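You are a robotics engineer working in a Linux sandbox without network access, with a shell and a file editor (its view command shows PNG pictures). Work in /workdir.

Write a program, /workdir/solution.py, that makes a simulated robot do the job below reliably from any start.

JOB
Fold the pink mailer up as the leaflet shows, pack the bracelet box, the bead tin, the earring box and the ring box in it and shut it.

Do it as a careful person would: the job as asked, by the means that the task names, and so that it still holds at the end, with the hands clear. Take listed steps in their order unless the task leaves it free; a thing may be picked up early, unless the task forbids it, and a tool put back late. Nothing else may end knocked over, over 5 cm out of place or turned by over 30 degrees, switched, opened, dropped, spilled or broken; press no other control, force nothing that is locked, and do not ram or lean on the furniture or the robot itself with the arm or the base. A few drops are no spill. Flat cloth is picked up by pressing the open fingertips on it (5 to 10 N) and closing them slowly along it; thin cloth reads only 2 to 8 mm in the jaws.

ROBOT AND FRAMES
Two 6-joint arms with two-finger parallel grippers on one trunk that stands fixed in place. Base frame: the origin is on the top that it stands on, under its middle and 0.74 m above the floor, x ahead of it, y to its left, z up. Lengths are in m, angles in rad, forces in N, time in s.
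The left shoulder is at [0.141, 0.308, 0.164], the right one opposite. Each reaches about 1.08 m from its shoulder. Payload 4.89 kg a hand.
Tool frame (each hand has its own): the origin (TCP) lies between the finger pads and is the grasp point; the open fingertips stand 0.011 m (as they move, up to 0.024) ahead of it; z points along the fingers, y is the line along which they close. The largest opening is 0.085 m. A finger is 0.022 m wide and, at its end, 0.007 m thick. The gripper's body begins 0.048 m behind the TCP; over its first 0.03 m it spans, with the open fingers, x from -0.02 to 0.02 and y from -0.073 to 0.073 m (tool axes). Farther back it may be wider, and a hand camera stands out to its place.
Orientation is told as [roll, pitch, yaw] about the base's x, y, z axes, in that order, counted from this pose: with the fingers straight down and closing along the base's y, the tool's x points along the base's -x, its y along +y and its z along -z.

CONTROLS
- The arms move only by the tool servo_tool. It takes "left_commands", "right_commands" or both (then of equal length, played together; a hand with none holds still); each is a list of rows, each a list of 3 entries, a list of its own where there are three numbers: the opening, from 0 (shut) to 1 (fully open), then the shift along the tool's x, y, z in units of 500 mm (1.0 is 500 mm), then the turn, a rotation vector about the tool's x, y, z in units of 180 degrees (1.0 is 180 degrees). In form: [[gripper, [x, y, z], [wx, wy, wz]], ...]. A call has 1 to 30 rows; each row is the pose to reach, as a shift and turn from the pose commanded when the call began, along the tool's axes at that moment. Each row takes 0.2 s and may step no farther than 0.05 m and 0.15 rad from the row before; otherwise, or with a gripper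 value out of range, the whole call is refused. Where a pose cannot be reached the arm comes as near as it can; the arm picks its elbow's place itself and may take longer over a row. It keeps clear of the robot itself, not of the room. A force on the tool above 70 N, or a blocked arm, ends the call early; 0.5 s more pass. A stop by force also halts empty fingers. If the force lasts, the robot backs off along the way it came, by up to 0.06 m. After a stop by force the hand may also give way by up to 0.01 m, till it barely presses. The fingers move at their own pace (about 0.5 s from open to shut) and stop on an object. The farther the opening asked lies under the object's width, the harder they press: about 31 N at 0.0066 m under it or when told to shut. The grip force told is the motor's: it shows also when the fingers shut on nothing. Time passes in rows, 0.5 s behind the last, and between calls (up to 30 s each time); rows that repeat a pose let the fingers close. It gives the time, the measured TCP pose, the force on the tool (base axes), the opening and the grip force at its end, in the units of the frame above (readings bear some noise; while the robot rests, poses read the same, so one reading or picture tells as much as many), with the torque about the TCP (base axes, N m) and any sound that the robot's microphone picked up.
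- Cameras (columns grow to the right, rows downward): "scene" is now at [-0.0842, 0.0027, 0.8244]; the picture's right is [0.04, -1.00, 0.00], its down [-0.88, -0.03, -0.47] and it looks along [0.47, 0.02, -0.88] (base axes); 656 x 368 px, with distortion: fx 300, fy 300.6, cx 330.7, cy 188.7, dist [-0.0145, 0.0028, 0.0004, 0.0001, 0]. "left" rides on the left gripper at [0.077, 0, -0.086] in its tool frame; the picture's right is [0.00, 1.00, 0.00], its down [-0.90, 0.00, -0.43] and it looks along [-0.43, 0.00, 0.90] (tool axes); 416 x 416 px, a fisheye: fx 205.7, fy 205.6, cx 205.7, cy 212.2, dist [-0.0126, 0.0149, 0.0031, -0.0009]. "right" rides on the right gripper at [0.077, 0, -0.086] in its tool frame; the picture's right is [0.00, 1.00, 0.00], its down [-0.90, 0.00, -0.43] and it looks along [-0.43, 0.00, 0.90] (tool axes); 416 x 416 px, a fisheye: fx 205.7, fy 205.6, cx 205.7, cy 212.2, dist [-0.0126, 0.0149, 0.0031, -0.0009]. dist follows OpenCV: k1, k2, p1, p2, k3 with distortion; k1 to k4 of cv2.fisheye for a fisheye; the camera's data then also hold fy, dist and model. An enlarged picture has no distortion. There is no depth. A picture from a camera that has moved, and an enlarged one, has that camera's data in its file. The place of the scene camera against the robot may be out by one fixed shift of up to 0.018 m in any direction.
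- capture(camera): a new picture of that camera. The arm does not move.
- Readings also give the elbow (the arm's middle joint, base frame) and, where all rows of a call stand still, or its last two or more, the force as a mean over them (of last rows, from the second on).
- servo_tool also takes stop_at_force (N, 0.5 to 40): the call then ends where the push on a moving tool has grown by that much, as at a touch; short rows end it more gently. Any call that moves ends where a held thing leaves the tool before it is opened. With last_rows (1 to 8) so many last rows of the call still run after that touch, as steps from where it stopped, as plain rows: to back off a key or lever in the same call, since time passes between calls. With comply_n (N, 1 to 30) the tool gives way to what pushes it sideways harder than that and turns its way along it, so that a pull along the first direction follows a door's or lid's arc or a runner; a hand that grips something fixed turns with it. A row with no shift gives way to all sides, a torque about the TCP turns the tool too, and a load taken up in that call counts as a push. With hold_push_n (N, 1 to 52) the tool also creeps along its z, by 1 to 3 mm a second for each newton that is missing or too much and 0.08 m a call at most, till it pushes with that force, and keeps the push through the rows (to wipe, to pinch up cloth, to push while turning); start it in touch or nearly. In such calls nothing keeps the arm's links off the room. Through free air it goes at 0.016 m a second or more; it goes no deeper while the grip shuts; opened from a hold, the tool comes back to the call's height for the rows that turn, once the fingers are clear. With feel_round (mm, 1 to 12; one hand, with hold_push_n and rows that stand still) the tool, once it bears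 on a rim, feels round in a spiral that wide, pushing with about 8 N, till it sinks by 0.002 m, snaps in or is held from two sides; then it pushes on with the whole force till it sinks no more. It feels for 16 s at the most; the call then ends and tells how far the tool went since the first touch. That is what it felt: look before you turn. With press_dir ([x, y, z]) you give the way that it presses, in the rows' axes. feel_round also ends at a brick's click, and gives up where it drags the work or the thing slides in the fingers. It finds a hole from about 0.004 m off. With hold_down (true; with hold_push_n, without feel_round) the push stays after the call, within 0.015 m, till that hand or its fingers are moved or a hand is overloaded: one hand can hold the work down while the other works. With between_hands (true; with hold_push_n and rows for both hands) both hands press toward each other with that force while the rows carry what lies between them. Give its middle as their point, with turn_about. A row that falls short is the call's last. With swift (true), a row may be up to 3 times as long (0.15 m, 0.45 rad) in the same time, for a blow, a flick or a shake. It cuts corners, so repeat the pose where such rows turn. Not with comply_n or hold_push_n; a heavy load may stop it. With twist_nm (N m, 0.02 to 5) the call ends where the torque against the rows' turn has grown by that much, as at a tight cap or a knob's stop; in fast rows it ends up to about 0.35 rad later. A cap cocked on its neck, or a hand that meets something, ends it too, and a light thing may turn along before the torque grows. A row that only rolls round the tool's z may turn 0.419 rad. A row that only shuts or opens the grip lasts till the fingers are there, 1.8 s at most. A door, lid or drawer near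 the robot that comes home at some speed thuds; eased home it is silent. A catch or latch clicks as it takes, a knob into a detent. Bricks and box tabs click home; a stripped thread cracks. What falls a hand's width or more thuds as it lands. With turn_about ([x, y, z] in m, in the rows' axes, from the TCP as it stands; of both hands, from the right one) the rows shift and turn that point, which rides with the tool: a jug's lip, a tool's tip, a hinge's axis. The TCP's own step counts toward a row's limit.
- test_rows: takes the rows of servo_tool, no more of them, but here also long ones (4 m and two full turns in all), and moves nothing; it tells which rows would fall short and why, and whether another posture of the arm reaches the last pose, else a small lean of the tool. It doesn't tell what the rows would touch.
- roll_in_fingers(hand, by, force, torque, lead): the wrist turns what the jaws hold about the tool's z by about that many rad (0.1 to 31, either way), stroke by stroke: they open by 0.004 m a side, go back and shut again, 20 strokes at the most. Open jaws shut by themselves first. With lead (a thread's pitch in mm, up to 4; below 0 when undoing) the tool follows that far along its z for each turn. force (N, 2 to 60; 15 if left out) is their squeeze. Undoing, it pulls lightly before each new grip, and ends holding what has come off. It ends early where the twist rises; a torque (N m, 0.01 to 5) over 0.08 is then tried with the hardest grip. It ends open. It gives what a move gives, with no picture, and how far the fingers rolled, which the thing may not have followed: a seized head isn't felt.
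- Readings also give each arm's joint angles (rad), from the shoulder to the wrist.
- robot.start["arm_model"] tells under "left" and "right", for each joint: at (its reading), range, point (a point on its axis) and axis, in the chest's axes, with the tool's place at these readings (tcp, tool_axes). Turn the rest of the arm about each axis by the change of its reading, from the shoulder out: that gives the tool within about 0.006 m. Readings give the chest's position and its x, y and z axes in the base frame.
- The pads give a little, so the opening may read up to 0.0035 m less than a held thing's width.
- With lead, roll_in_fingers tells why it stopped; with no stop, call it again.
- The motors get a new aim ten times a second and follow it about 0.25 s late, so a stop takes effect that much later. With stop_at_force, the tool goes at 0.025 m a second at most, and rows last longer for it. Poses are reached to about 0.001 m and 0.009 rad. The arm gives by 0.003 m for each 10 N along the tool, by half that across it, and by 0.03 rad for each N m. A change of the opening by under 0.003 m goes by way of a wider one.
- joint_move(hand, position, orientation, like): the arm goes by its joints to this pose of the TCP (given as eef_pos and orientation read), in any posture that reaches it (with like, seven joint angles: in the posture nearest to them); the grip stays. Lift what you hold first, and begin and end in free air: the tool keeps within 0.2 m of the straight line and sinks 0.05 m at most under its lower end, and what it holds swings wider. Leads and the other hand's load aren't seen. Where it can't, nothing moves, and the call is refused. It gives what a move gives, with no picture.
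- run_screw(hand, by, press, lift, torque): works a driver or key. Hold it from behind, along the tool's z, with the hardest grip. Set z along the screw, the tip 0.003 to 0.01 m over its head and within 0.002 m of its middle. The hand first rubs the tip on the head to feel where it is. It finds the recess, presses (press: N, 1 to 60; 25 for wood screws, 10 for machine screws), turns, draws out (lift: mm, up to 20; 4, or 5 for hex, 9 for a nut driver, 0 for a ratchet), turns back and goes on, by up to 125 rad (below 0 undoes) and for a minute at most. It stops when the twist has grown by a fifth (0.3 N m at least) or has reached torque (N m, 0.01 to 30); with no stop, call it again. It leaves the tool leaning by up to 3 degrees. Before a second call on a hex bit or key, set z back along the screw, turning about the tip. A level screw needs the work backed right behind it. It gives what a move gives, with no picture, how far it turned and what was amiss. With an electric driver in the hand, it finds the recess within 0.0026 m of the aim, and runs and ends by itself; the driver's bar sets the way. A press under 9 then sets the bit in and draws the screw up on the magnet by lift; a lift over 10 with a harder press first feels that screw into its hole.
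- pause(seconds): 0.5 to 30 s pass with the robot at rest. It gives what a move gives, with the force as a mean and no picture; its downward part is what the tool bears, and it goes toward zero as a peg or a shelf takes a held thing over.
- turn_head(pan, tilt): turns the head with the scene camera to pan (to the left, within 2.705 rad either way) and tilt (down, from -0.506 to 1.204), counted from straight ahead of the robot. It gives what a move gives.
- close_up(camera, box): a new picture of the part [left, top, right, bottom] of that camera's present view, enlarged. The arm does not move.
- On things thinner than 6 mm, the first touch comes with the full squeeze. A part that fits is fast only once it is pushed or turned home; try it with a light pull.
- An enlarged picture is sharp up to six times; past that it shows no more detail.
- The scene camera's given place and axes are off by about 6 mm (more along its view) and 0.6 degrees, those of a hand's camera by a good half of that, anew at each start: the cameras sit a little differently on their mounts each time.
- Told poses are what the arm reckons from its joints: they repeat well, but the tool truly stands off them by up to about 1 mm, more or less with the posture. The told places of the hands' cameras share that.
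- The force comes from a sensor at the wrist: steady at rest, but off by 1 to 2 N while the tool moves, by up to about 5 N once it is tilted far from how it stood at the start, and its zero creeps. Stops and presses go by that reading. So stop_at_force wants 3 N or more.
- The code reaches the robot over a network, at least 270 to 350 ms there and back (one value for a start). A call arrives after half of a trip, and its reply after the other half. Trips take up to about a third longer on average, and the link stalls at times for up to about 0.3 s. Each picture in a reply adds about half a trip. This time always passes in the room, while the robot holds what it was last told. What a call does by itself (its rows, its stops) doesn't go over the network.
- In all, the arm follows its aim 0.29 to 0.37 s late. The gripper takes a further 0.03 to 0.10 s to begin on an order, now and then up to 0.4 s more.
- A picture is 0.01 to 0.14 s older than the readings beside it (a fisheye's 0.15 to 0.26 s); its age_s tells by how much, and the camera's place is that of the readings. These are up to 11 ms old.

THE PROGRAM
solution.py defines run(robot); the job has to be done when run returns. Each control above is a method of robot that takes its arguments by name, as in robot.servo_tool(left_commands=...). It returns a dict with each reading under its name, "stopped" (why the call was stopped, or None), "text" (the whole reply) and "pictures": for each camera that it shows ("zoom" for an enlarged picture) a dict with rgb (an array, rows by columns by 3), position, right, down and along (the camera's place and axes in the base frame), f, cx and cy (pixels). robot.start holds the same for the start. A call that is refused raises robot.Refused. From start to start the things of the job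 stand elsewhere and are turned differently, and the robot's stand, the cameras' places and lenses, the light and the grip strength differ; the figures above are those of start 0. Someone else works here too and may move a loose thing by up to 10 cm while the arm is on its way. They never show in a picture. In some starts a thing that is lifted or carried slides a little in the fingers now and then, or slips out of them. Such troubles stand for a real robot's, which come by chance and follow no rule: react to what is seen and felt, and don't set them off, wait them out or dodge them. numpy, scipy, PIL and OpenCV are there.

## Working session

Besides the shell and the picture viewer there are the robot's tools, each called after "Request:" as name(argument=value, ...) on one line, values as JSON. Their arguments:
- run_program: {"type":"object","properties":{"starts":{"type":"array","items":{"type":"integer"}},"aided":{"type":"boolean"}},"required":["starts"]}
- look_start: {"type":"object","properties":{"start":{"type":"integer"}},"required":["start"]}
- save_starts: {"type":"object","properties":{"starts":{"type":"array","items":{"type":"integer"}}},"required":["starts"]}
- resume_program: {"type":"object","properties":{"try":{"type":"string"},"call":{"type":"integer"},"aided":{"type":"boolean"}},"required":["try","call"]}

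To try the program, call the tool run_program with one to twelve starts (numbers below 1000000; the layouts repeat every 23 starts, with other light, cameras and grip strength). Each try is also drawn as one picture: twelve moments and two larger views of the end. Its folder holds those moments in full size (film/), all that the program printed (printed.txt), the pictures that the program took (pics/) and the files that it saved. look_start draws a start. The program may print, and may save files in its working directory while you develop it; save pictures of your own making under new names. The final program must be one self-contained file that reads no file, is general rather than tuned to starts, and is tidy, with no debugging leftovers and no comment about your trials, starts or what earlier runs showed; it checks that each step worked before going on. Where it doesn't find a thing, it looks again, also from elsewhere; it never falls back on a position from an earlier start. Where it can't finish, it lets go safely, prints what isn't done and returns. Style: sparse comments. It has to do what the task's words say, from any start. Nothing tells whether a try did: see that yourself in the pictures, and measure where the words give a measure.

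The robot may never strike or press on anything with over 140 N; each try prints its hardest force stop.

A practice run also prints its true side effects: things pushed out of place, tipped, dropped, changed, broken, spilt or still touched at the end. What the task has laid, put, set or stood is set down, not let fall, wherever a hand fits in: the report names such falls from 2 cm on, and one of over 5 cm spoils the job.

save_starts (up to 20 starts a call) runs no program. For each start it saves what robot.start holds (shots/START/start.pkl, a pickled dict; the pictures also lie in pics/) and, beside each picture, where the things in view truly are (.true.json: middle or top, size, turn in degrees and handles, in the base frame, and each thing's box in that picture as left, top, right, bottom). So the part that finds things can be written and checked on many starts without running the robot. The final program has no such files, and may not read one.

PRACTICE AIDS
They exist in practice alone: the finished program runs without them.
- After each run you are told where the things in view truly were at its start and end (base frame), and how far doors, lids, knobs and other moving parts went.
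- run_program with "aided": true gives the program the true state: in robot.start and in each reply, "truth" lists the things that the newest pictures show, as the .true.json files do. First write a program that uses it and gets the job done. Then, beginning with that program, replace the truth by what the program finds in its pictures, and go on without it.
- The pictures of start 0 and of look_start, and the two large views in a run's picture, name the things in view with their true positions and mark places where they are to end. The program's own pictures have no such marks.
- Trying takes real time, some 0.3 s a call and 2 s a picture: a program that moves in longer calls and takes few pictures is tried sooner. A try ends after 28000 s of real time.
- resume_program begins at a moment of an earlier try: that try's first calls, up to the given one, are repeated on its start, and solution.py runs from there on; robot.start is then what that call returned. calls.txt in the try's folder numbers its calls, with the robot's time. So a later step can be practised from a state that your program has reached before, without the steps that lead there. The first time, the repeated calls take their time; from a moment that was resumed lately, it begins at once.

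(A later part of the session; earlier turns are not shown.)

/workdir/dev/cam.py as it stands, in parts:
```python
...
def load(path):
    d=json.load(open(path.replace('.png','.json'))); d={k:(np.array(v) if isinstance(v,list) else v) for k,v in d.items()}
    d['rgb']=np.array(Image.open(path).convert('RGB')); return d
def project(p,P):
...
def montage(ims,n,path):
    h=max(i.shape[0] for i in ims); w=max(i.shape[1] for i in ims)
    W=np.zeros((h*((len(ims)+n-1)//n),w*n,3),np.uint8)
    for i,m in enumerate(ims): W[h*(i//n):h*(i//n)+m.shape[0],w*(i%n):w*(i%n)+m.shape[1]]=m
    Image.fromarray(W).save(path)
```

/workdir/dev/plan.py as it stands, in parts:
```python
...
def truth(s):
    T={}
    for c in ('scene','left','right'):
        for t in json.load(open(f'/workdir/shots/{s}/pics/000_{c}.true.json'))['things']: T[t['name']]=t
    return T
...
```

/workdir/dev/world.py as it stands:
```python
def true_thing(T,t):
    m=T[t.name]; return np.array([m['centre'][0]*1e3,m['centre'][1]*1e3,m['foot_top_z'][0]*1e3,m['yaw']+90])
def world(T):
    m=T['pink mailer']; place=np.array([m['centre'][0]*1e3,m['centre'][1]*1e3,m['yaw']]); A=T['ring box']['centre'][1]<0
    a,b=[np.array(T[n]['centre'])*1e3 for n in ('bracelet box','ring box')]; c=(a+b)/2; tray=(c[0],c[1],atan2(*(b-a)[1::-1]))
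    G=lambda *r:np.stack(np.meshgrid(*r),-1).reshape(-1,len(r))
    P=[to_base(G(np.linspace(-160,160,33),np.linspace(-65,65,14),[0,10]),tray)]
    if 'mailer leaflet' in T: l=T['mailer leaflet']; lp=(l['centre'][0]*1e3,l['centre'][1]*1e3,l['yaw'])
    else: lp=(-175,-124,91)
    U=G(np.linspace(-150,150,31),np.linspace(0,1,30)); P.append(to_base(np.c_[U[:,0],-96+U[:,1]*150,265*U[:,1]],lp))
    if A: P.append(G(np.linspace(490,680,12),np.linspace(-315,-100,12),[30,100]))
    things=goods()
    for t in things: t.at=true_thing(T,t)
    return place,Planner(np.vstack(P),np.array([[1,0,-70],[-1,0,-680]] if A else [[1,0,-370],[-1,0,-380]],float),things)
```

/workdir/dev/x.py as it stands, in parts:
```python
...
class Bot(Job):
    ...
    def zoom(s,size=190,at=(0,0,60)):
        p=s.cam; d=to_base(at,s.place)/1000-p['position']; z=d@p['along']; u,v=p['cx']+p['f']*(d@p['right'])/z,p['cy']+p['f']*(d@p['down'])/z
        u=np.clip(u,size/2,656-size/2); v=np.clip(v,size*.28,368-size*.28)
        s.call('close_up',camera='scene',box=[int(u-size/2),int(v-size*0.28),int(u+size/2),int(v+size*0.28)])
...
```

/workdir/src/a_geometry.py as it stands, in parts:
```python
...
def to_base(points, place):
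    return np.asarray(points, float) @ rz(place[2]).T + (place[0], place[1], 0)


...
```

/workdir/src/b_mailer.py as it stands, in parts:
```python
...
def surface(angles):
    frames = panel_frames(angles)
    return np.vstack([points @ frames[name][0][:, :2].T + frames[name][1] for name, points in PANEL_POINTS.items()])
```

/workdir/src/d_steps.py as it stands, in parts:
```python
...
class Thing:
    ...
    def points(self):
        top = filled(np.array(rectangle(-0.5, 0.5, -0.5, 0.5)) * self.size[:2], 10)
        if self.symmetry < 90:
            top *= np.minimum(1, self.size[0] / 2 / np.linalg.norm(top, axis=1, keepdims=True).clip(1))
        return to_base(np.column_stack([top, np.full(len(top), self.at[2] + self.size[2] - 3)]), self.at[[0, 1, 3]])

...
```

```bash
cd /workdir; dev/py -c "
from cam import *
import glob
fs=sorted(glob.glob('runs/037_start12/pics/*_left.png')+glob.glob('runs/037_start12/pics/*_right.png'))
montage([load(f)['rgb'] for f in fs],4,'m1.png')
fs=sorted(glob.glob('runs/034_start12/pics/*zoom.png'))[:6]+sorted(glob.glob('runs/037_start12/pics/*zoom.png'))[-3:]
montage([cv2.resize(load(f)['rgb'],None,fx=.8,fy=.8,interpolation=cv2.INTER_AREA) for f in fs],3,'m2.png'); print(load(fs[0])['rgb'].shape)
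"; cat runs/037_start12/pics/253_zoom.json; cat shots/1/pics/000_left.true.json | head -c 2500
```

```text
(373, 656, 3)
{"position": [-0.0941, 0.0271, 0.8208], "right": [0.3807, -0.9247, 0.0], "down": [-0.8359, -0.3442, -0.4275], "along": [0.3953, 0.1628, -0.904], "f": 1206.0, "cx": -116.1, "cy": 64.4, "age_s": 0.029}{"time_s": 0.0, "things": [{"name": "pink mailer", "centre": [0.056, 0.175, 0.001], "size": [0.171, 0.112, 0.002], "yaw": -106.0, "tilt": 0, "foot_top_z": [0.0, 0.002]}, {"name": "bracelet box", "centre": [0.13, -0.206, 0.016], "size": [0.077, 0.047, 0.02], "yaw": 96.0, "tilt": 0, "foot_top_z": [0.006, 0.026], "box": [47, -5, 88, 19]}, {"name": "pink mailer inside", "top": [0.06, 0.174, 0.002], "size": [0.132, 0.086], "yaw": -106.0}, {"name": "bead tin", "centre": [0.206, -0.196, 0.017], "size": [0.056, 0.056, 0.022], "yaw": 93.0, "tilt": 0, "foot_top_z": [0.006, 0.028], "box": [47, 4, 91, 45]}, {"name": "earring box", "centre": [0.285, -0.185, 0.017], "size": [0.052, 0.052, 0.022], "yaw": 102.0, "tilt": 0, "foot_top_z": [0.006, 0.028], "box": [48, 31, 95, 74]}, {"name": "ring box", "centre": [0.364, -0.174, 0.017], "size": [0.042, 0.042, 0.021], "yaw": 94.0, "tilt": 0, "foot_top_z": [0.006, 0.027], "box": [58, 70, 91, 100]}, {"name": "purple beaded t-shirt", "centre": [0.584, -0.201, 0.034], "corners": [[0.485, -0.147, 0.006], [0.634, -0.315, 0.011], [0.68, -0.259, 0.036], [0.514, -0.103, 0.004]], "top_z": 0.117, "own_corners": [[0.505, -0.209, 0.001], [0.576, -0.197, 0.001], [0.633, -0.298, 0.001], [0.53, -0.125, 0.001]], "lies_open": 0.2, "neck": [0.671, -0.225, 0.008], "box": [44, 132, 114, 224]}, {"name": "mailer leaflet", "centre": [0.494, 0.173, 0.133], "size": [0.3, 0.193, 0.265], "yaw": -79.0, "tilt": 0, "foot_top_z": [0.0, 0.265], "box": [134, 74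, 406, 243]}, {"name": "pink mailer tuck flap", "centre": [0.301, 0.104, 0.001], "handles": [[0.321, 0.098, 0.001]], "moves": "turns", "axis": [-0.28, -0.96, 0.0], "pivot": [0.275, 0.112, 0.001], "now": -0.0, "shut_open": [90.0, 0.0], "box": [165, 23, 249, 61]}, {"name": "order tray", "centre": [0.25, -0.19, 0.006], "size": [0.13, 0.32, 0.012], "yaw": 98.0, "tilt": 0, "foot_top_z": [0.0, 0.012], "box": [0, -18, 141, 133]}]}
```

View /workdir/m1.png

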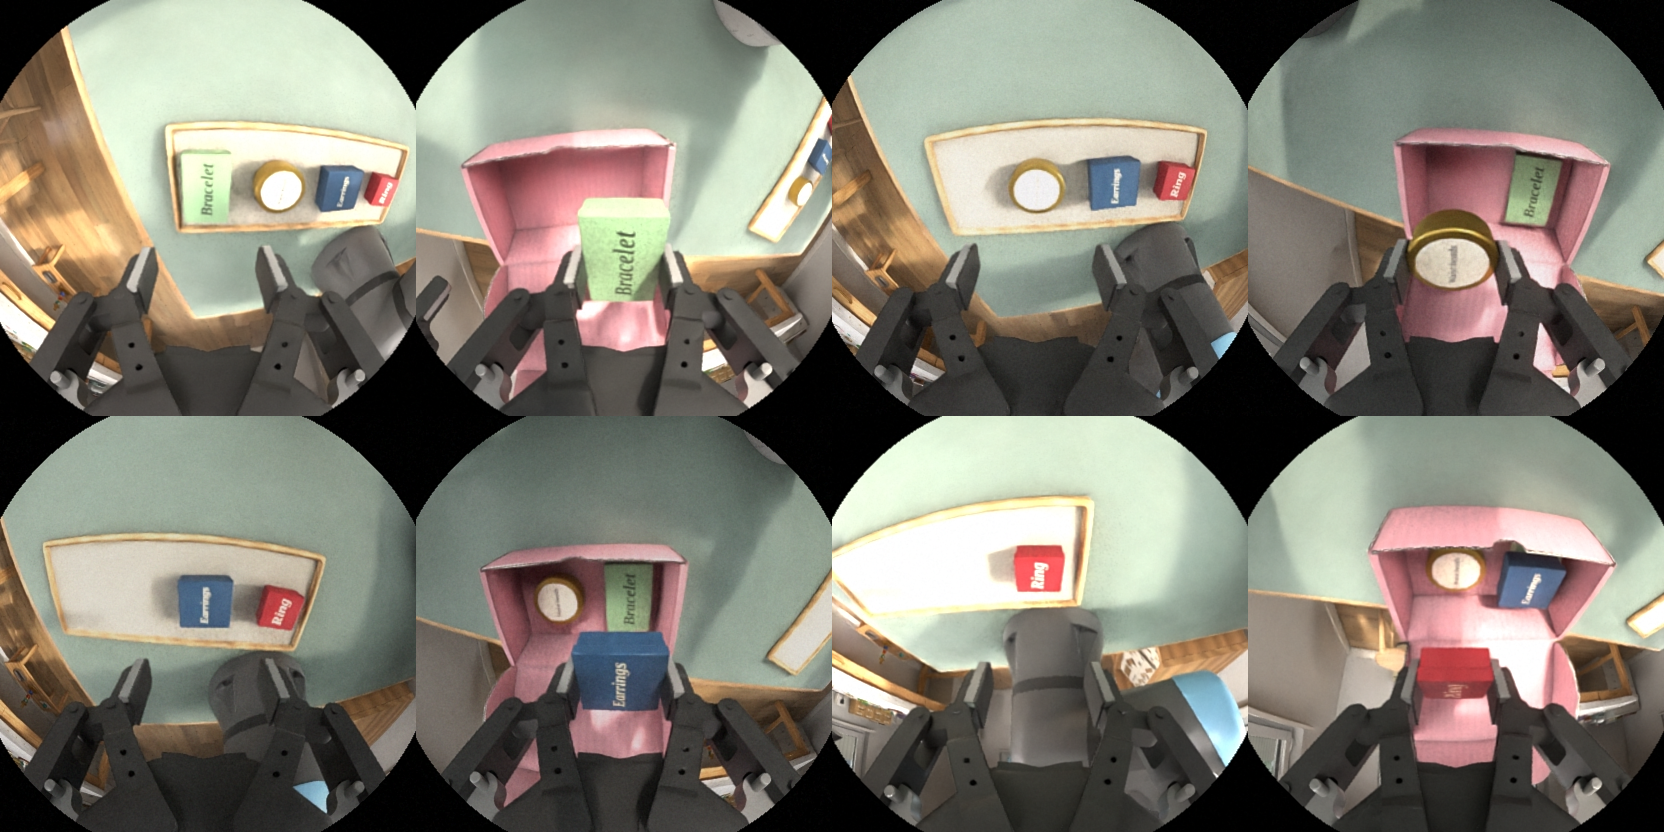

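View /workdir/m2.png

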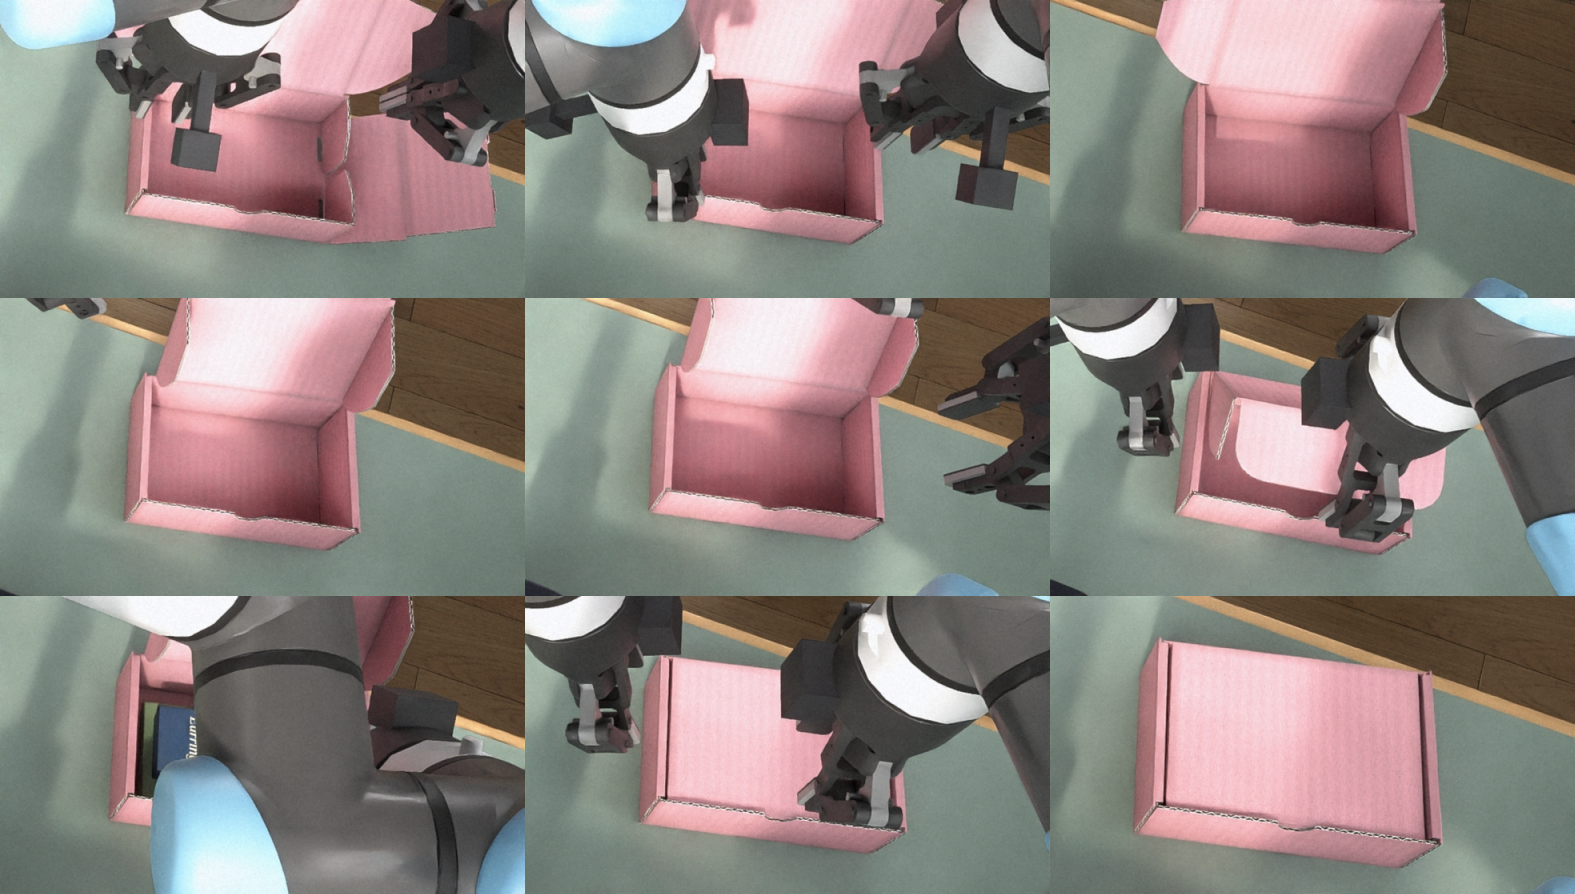

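```bash
cd /workdir; dev/py -c "
from cam import *
montage([load(f'shots/{s}/pics/000_scene.png')['rgb'] for s in (0,2,4,8,12,14,16,19,22,1,3,5)],3,'m1.png')
montage([load(f'shots/{s}/pics/000_scene.png')['rgb'] for s in (6,7,9,10,11,13,15,17,18,20,21)],3,'m2.png')
"
```

```text
(no output)
```

View /workdir/m1.png

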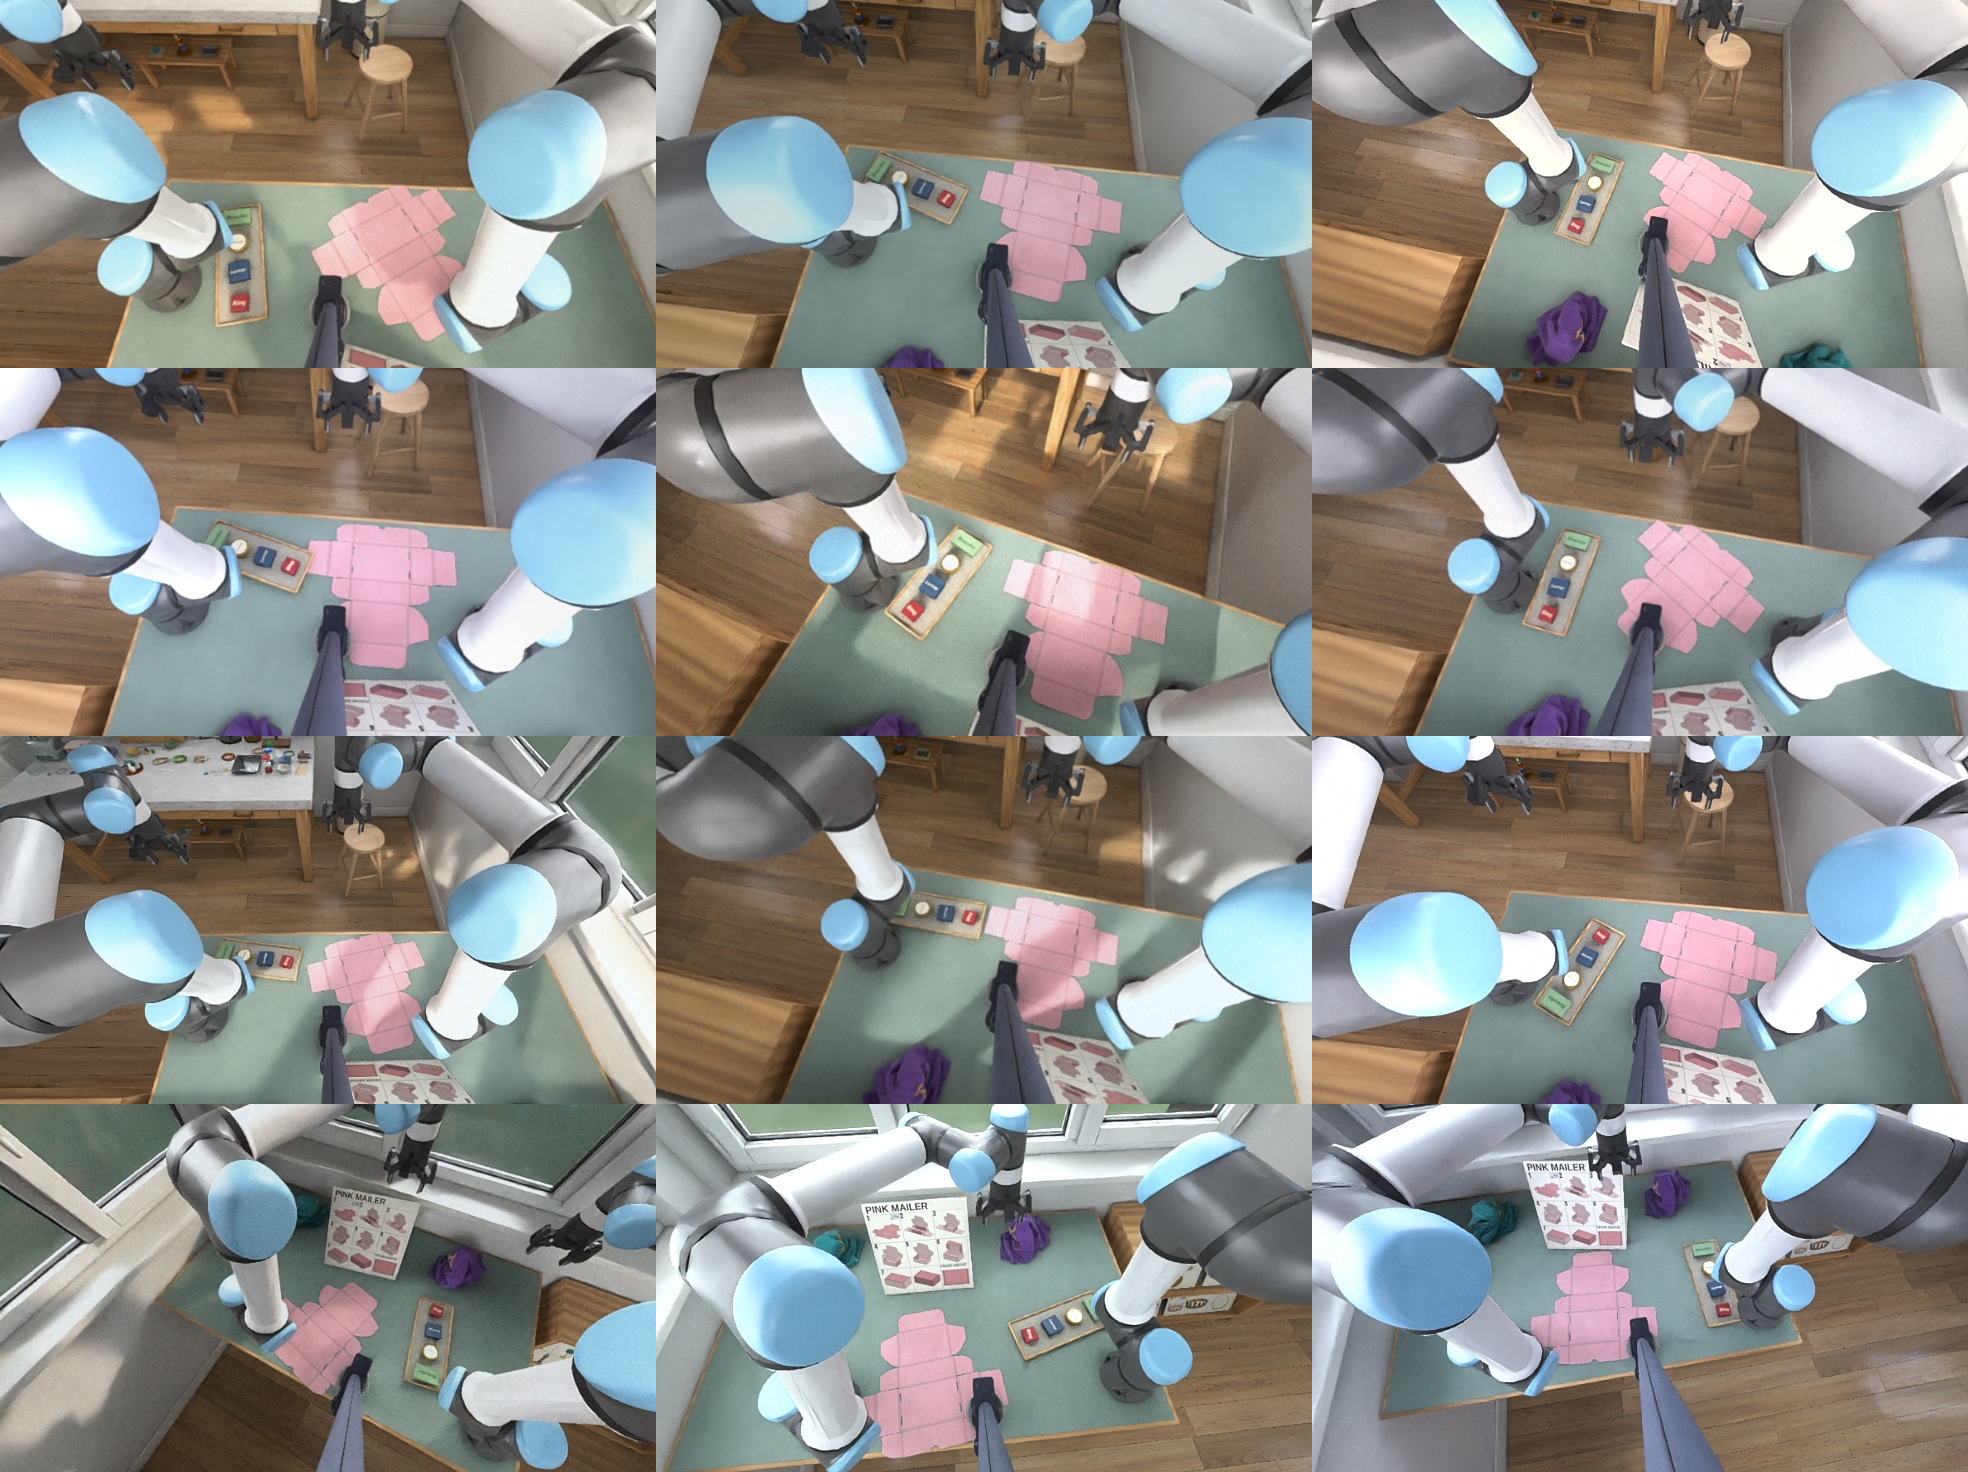

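View /workdir/m2.png

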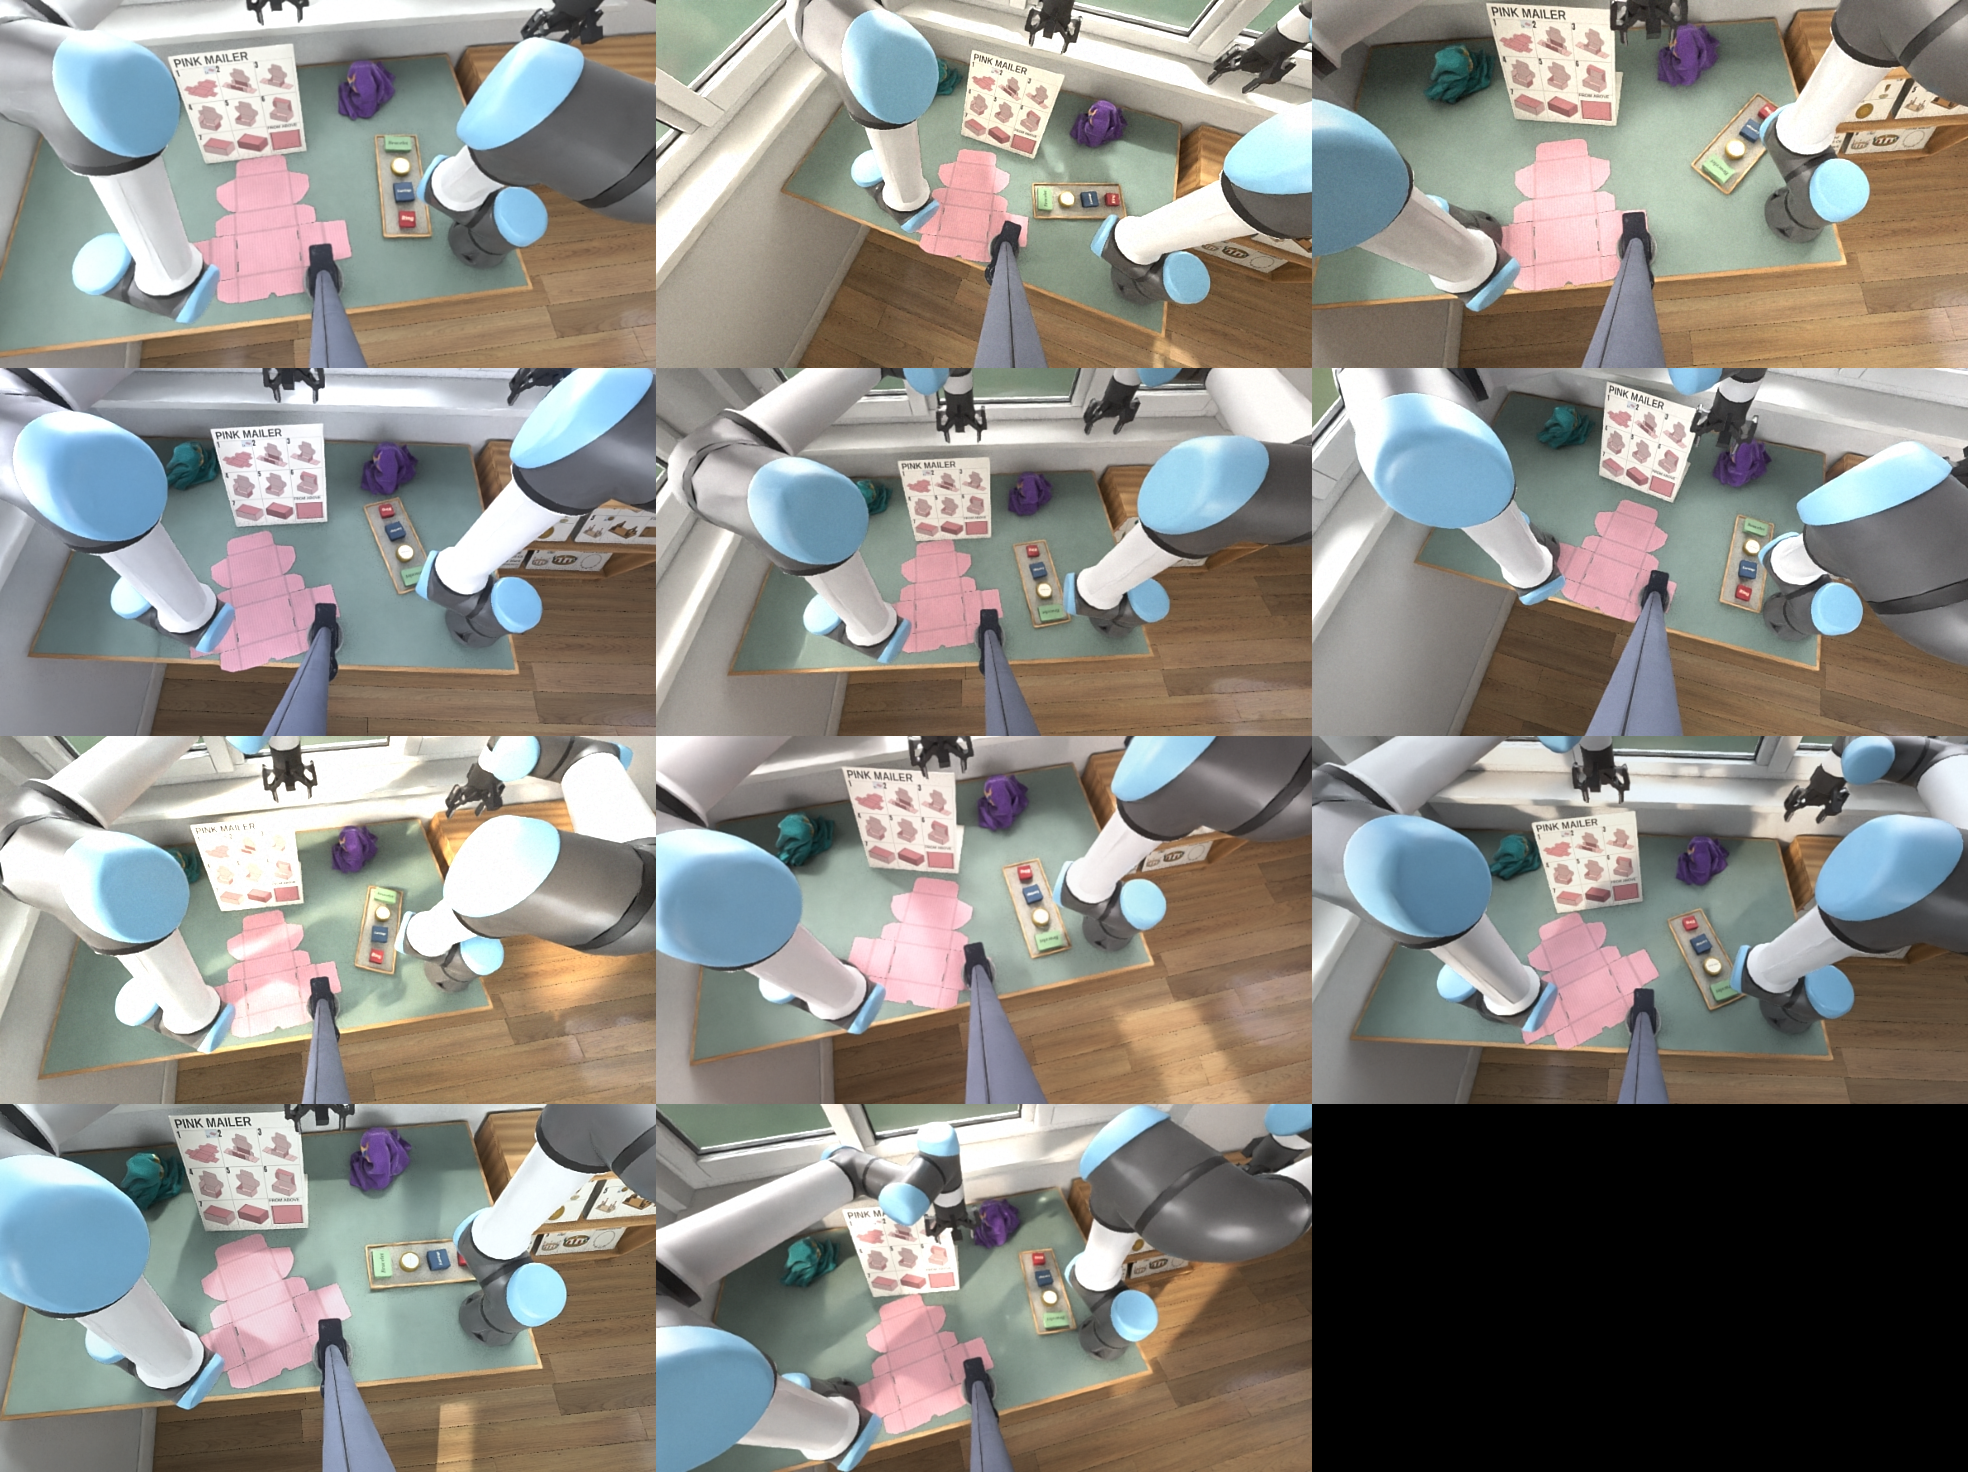

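```bash
cd /workdir; cat > dev/col.py <<'EOF'
from plan import *
from cam import load,project,montage
def balance(rgb):
    f=cv2.blur(rgb,(3,3)).astype(np.float32)+1; r,g,b=np.moveaxis(f,-1,0)
    m=(r<0.97*g)&(r>0.7*g)&(b<1.08*g)&(b>0.8*g)&(g>60)&(g<235)
    med=np.median(f[m]/g[m][:,None],0); return med,m.mean()
out={}
for s in range(23):
    T=truth(s); place,P=world(T)
    for c in ('scene','left','right'):
        p=load(f'shots/{s}/pics/000_{c}.png'); med,fr=balance(p['rgb'])
        def col(pts):
            uv=project(p,np.array(pts)/1e3).round().astype(int); ok=(uv>=0).all(1)&(uv[:,0]<p['rgb'].shape[1])&(uv[:,1]<p['rgb'].shape[0])
            return np.median(p['rgb'][uv[ok,1],uv[ok,0]],0) if ok.sum()>len(pts)*.8 else np.full(3,np.nan)
        pk=col(to_base(surface({})[:300],place))
        if c=='scene': print(s,c,med.round(2),round(fr,2),'pink',pk,(pk/med*(.85,1,.93)/pk[1]).round(2),*[(lambda k:(k/med*(.85,1,.93)).round())(col(t.points()+(0,0,3))) for t in P.things])
        elif fr>.05: print('      ',c,med.round(2),round(fr,2))
EOF
dev/py dev/col.py
```

```text
0 scene [0.91 1.   0.9 ] 0.2 pink [230. 174. 178.] [1.23 1.   1.06] [118. 152. 117.] [151. 142. 130.] [ 69.  92. 114.] [150.  92.  87.]
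       left [0.92 1.   0.92] 0.07
       right [0.93 1.   0.91] 0.08
1 scene [0.87 1.   0.93] 0.26 pink [190. 142. 149.] [1.3  1.   1.05] [133. 158. 128.] [128. 123. 103.] [72. 86. 99.] [115.  68.  67.]
       left [0.87 1.   0.96] 0.25
       right [0.89 1.   0.94] 0.28
2 scene [0.86 1.   0.96] 0.32 pink [214. 172. 184.] [1.23 1.   1.03] [113. 138. 108.] [126. 129. 114.] [64. 82. 99.] [151. 111. 101.]
       left [0.88 1.   1.01] 0.11
       right [0.92 1.   0.95] 0.07
3 scene [0.95 1.   1.  ] 0.49 pink [219. 171. 184.] [1.15 1.   1.  ] [101. 128. 105.] [131. 142. 116.] [ 88. 118. 127.] [140.  94.  84.]
       left [0.87 1.   0.96] 0.36
4 scene [0.9  1.   0.95] 0.2 pink [255. 199. 209.] [1.21 1.   1.03] [147. 166. 132.] [170. 175. 155.] [ 93. 114. 139.] [174. 124. 115.]
       left [0.95 1.   1.05] 0.18
       right [0.88 1.   0.99] 0.08
5 scene [0.94 1.   1.04] 0.25 pink [218. 172. 197.] [1.15 1.   1.02] [138. 173. 141.] [161. 180. 159.] [110. 134. 134.] [137.  94.  89.]
       left [0.89 1.   0.99] 0.28
       right [0.89 1.   0.98] 0.18
6 scene [0.88 1.   0.96] 0.23 pink [237.5 182.5 195. ] [1.26 1.   1.04] [166. 202. 164.] [197. 189. 149.] [ 99. 120. 141.] [169. 108. 103.]
       left [0.89 1.   0.95] 0.26
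       right [0.92 1.   0.98] 0.19
7 scene [0.91 1.   0.88] 0.16 pink [241.  173.  172.5] [1.3  1.   1.05] [174. 214. 172.] [162. 159. 130.] [ 80. 100. 119.] [154. 121. 109.]
       left [0.92 1.   0.89] 0.25
       right [0.91 1.   0.89] 0.16
8 scene [0.88 1.   1.02] 0.24 pink [239. 188. 212.] [1.23 1.   1.03] [123. 154. 124.] [145. 159. 133.] [ 75.  92. 114.] [173. 105.  99.]
       left [0.88 1.   1.02] 0.11
       right [0.88 1.   1.03] 0.08
9 scene [0.91 1.   0.9 ] 0.23 pink [254. 205. 207.] [1.15 1.   1.04] [176. 186. 161.] [195. 198. 178.] [116. 140. 153.] [173. 156. 161.]
       left [0.91 1.   0.9 ] 0.33
       right [0.95 1.   0.88] 0.06
10 scene [0.86 1.   1.02] 0.25 pink [216.  164.5 186. ] [1.3  1.   1.03] [149. 190. 152.] [151. 154. 138.] [ 96. 106. 115.] [146. 107.  96.]
       left [0.93 1.   1.02] 0.5
       right [0.91 1.   1.03] 0.38
11 scene [0.9  1.   0.93] 0.14 pink [222. 162. 169.] [1.29 1.   1.05] [134. 152. 133.] [158. 156. 125.] [ 80.  95. 115.] [157. 120. 111.]
       left [0.87 1.   0.94] 0.25
       right [0.89 1.   0.96] 0.25
12 scene [0.9  1.   0.92] 0.19 pink [236. 183. 190.] [1.22 1.   1.05] [196. 226. 188.] [214. 216. 195.] [ 88. 122. 152.] [197. 139. 125.]
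       left [0.92 1.   0.91] 0.07
       right [0.91 1.   0.92] 0.09
13 scene [0.88 1.   0.95] 0.15 pink [231. 172. 182.] [1.29 1.   1.04] [140. 152. 129.] [158. 157. 139.] [ 85. 106. 120.] [163. 133. 115.]
       left [0.88 1.   0.98] 0.33
       right [0.88 1.   0.98] 0.17
14 scene [0.88 1.   0.99] 0.21 pink [234. 180. 200.] [1.26 1.   1.04] [149. 170. 143.] [170. 171. 156.] [126. 131. 129.] [165. 145. 135.]
       left [0.9  1.   1.01] 0.08
       right [0.88 1.   0.99] 0.19
15 scene [0.89 1.   0.91] 0.14 pink [255.  216.  218.5] [1.12 1.   1.04] [190. 218. 174.] [241. 237. 202.] [114. 126. 144.] [179. 133. 126.]
       left [0.93 1.   0.88] 0.23
       right [0.92 1.   0.88] 0.23
16 scene [0.89 1.   0.93] 0.22 pink [225. 173. 184.] [1.24 1.   1.06] [107. 124. 104.] [130. 133. 120.] [ 92. 101. 106.] [156. 152. 141.]
       right [0.9  1.   0.95] 0.05
17 scene [0.92 1.   0.94] 0.16 pink [254. 213. 222.] [1.11 1.   1.03] [167. 199. 159.] [209. 215. 197.] [109. 132. 160.] [196. 107. 100.]
       left [0.9  1.   0.95] 0.26
       right [0.92 1.   0.94] 0.19
18 scene [0.88 1.   0.96] 0.18 pink [226. 168. 178.] [1.3  1.   1.02] [106. 136. 115.] [134. 130. 115.] [ 76.  94. 111.] [161. 122. 112.]
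       left [0.89 1.   0.95] 0.23
       right [0.91 1.   0.96] 0.26
19 scene [0.88 1.   0.94] 0.21 pink [219. 166. 176.] [1.27 1.   1.05] [78. 84. 79.] [111. 113. 104.] [ 88.  98. 107.] [186. 176. 162.]
       right [0.93 1.   0.92] 0.09
20 scene [0.87 1.   0.95] 0.28 pink [236. 196. 208.] [1.18 1.   1.04] [191. 210. 164.] [198. 204. 184.] [ 95. 119. 141.] [147. 115. 112.]
       left [0.9  1.   0.94] 0.3
       right [0.91 1.   0.94] 0.07
21 scene [0.9  1.   0.92] 0.19 pink [220.  161.  168.5] [1.29 1.   1.06] [167. 200. 165.] [186. 183. 157.] [115. 116. 110.] [191. 160. 125.]
       left [0.9  1.   0.93] 0.31
       right [0.92 1.   0.93] 0.08
22 scene [0.87 1.   1.  ] 0.19 pink [250. 189. 211.] [1.29 1.   1.04] [144. 181. 141.] [161. 157. 121.] [ 75. 100. 126.] [169. 109. 101.]
       left [0.9 1.  1. ] 0.12
       right [0.88 1.   1.01] 0.1
numpy/_core/fromnumeric.py:3860: RuntimeWarning: Mean of empty slice.
  return _methods._mean(a, axis=axis, dtype=dtype,
numpy/_core/_methods.py:136: RuntimeWarning: invalid value encountered in divide
  ret = um.true_divide(
```

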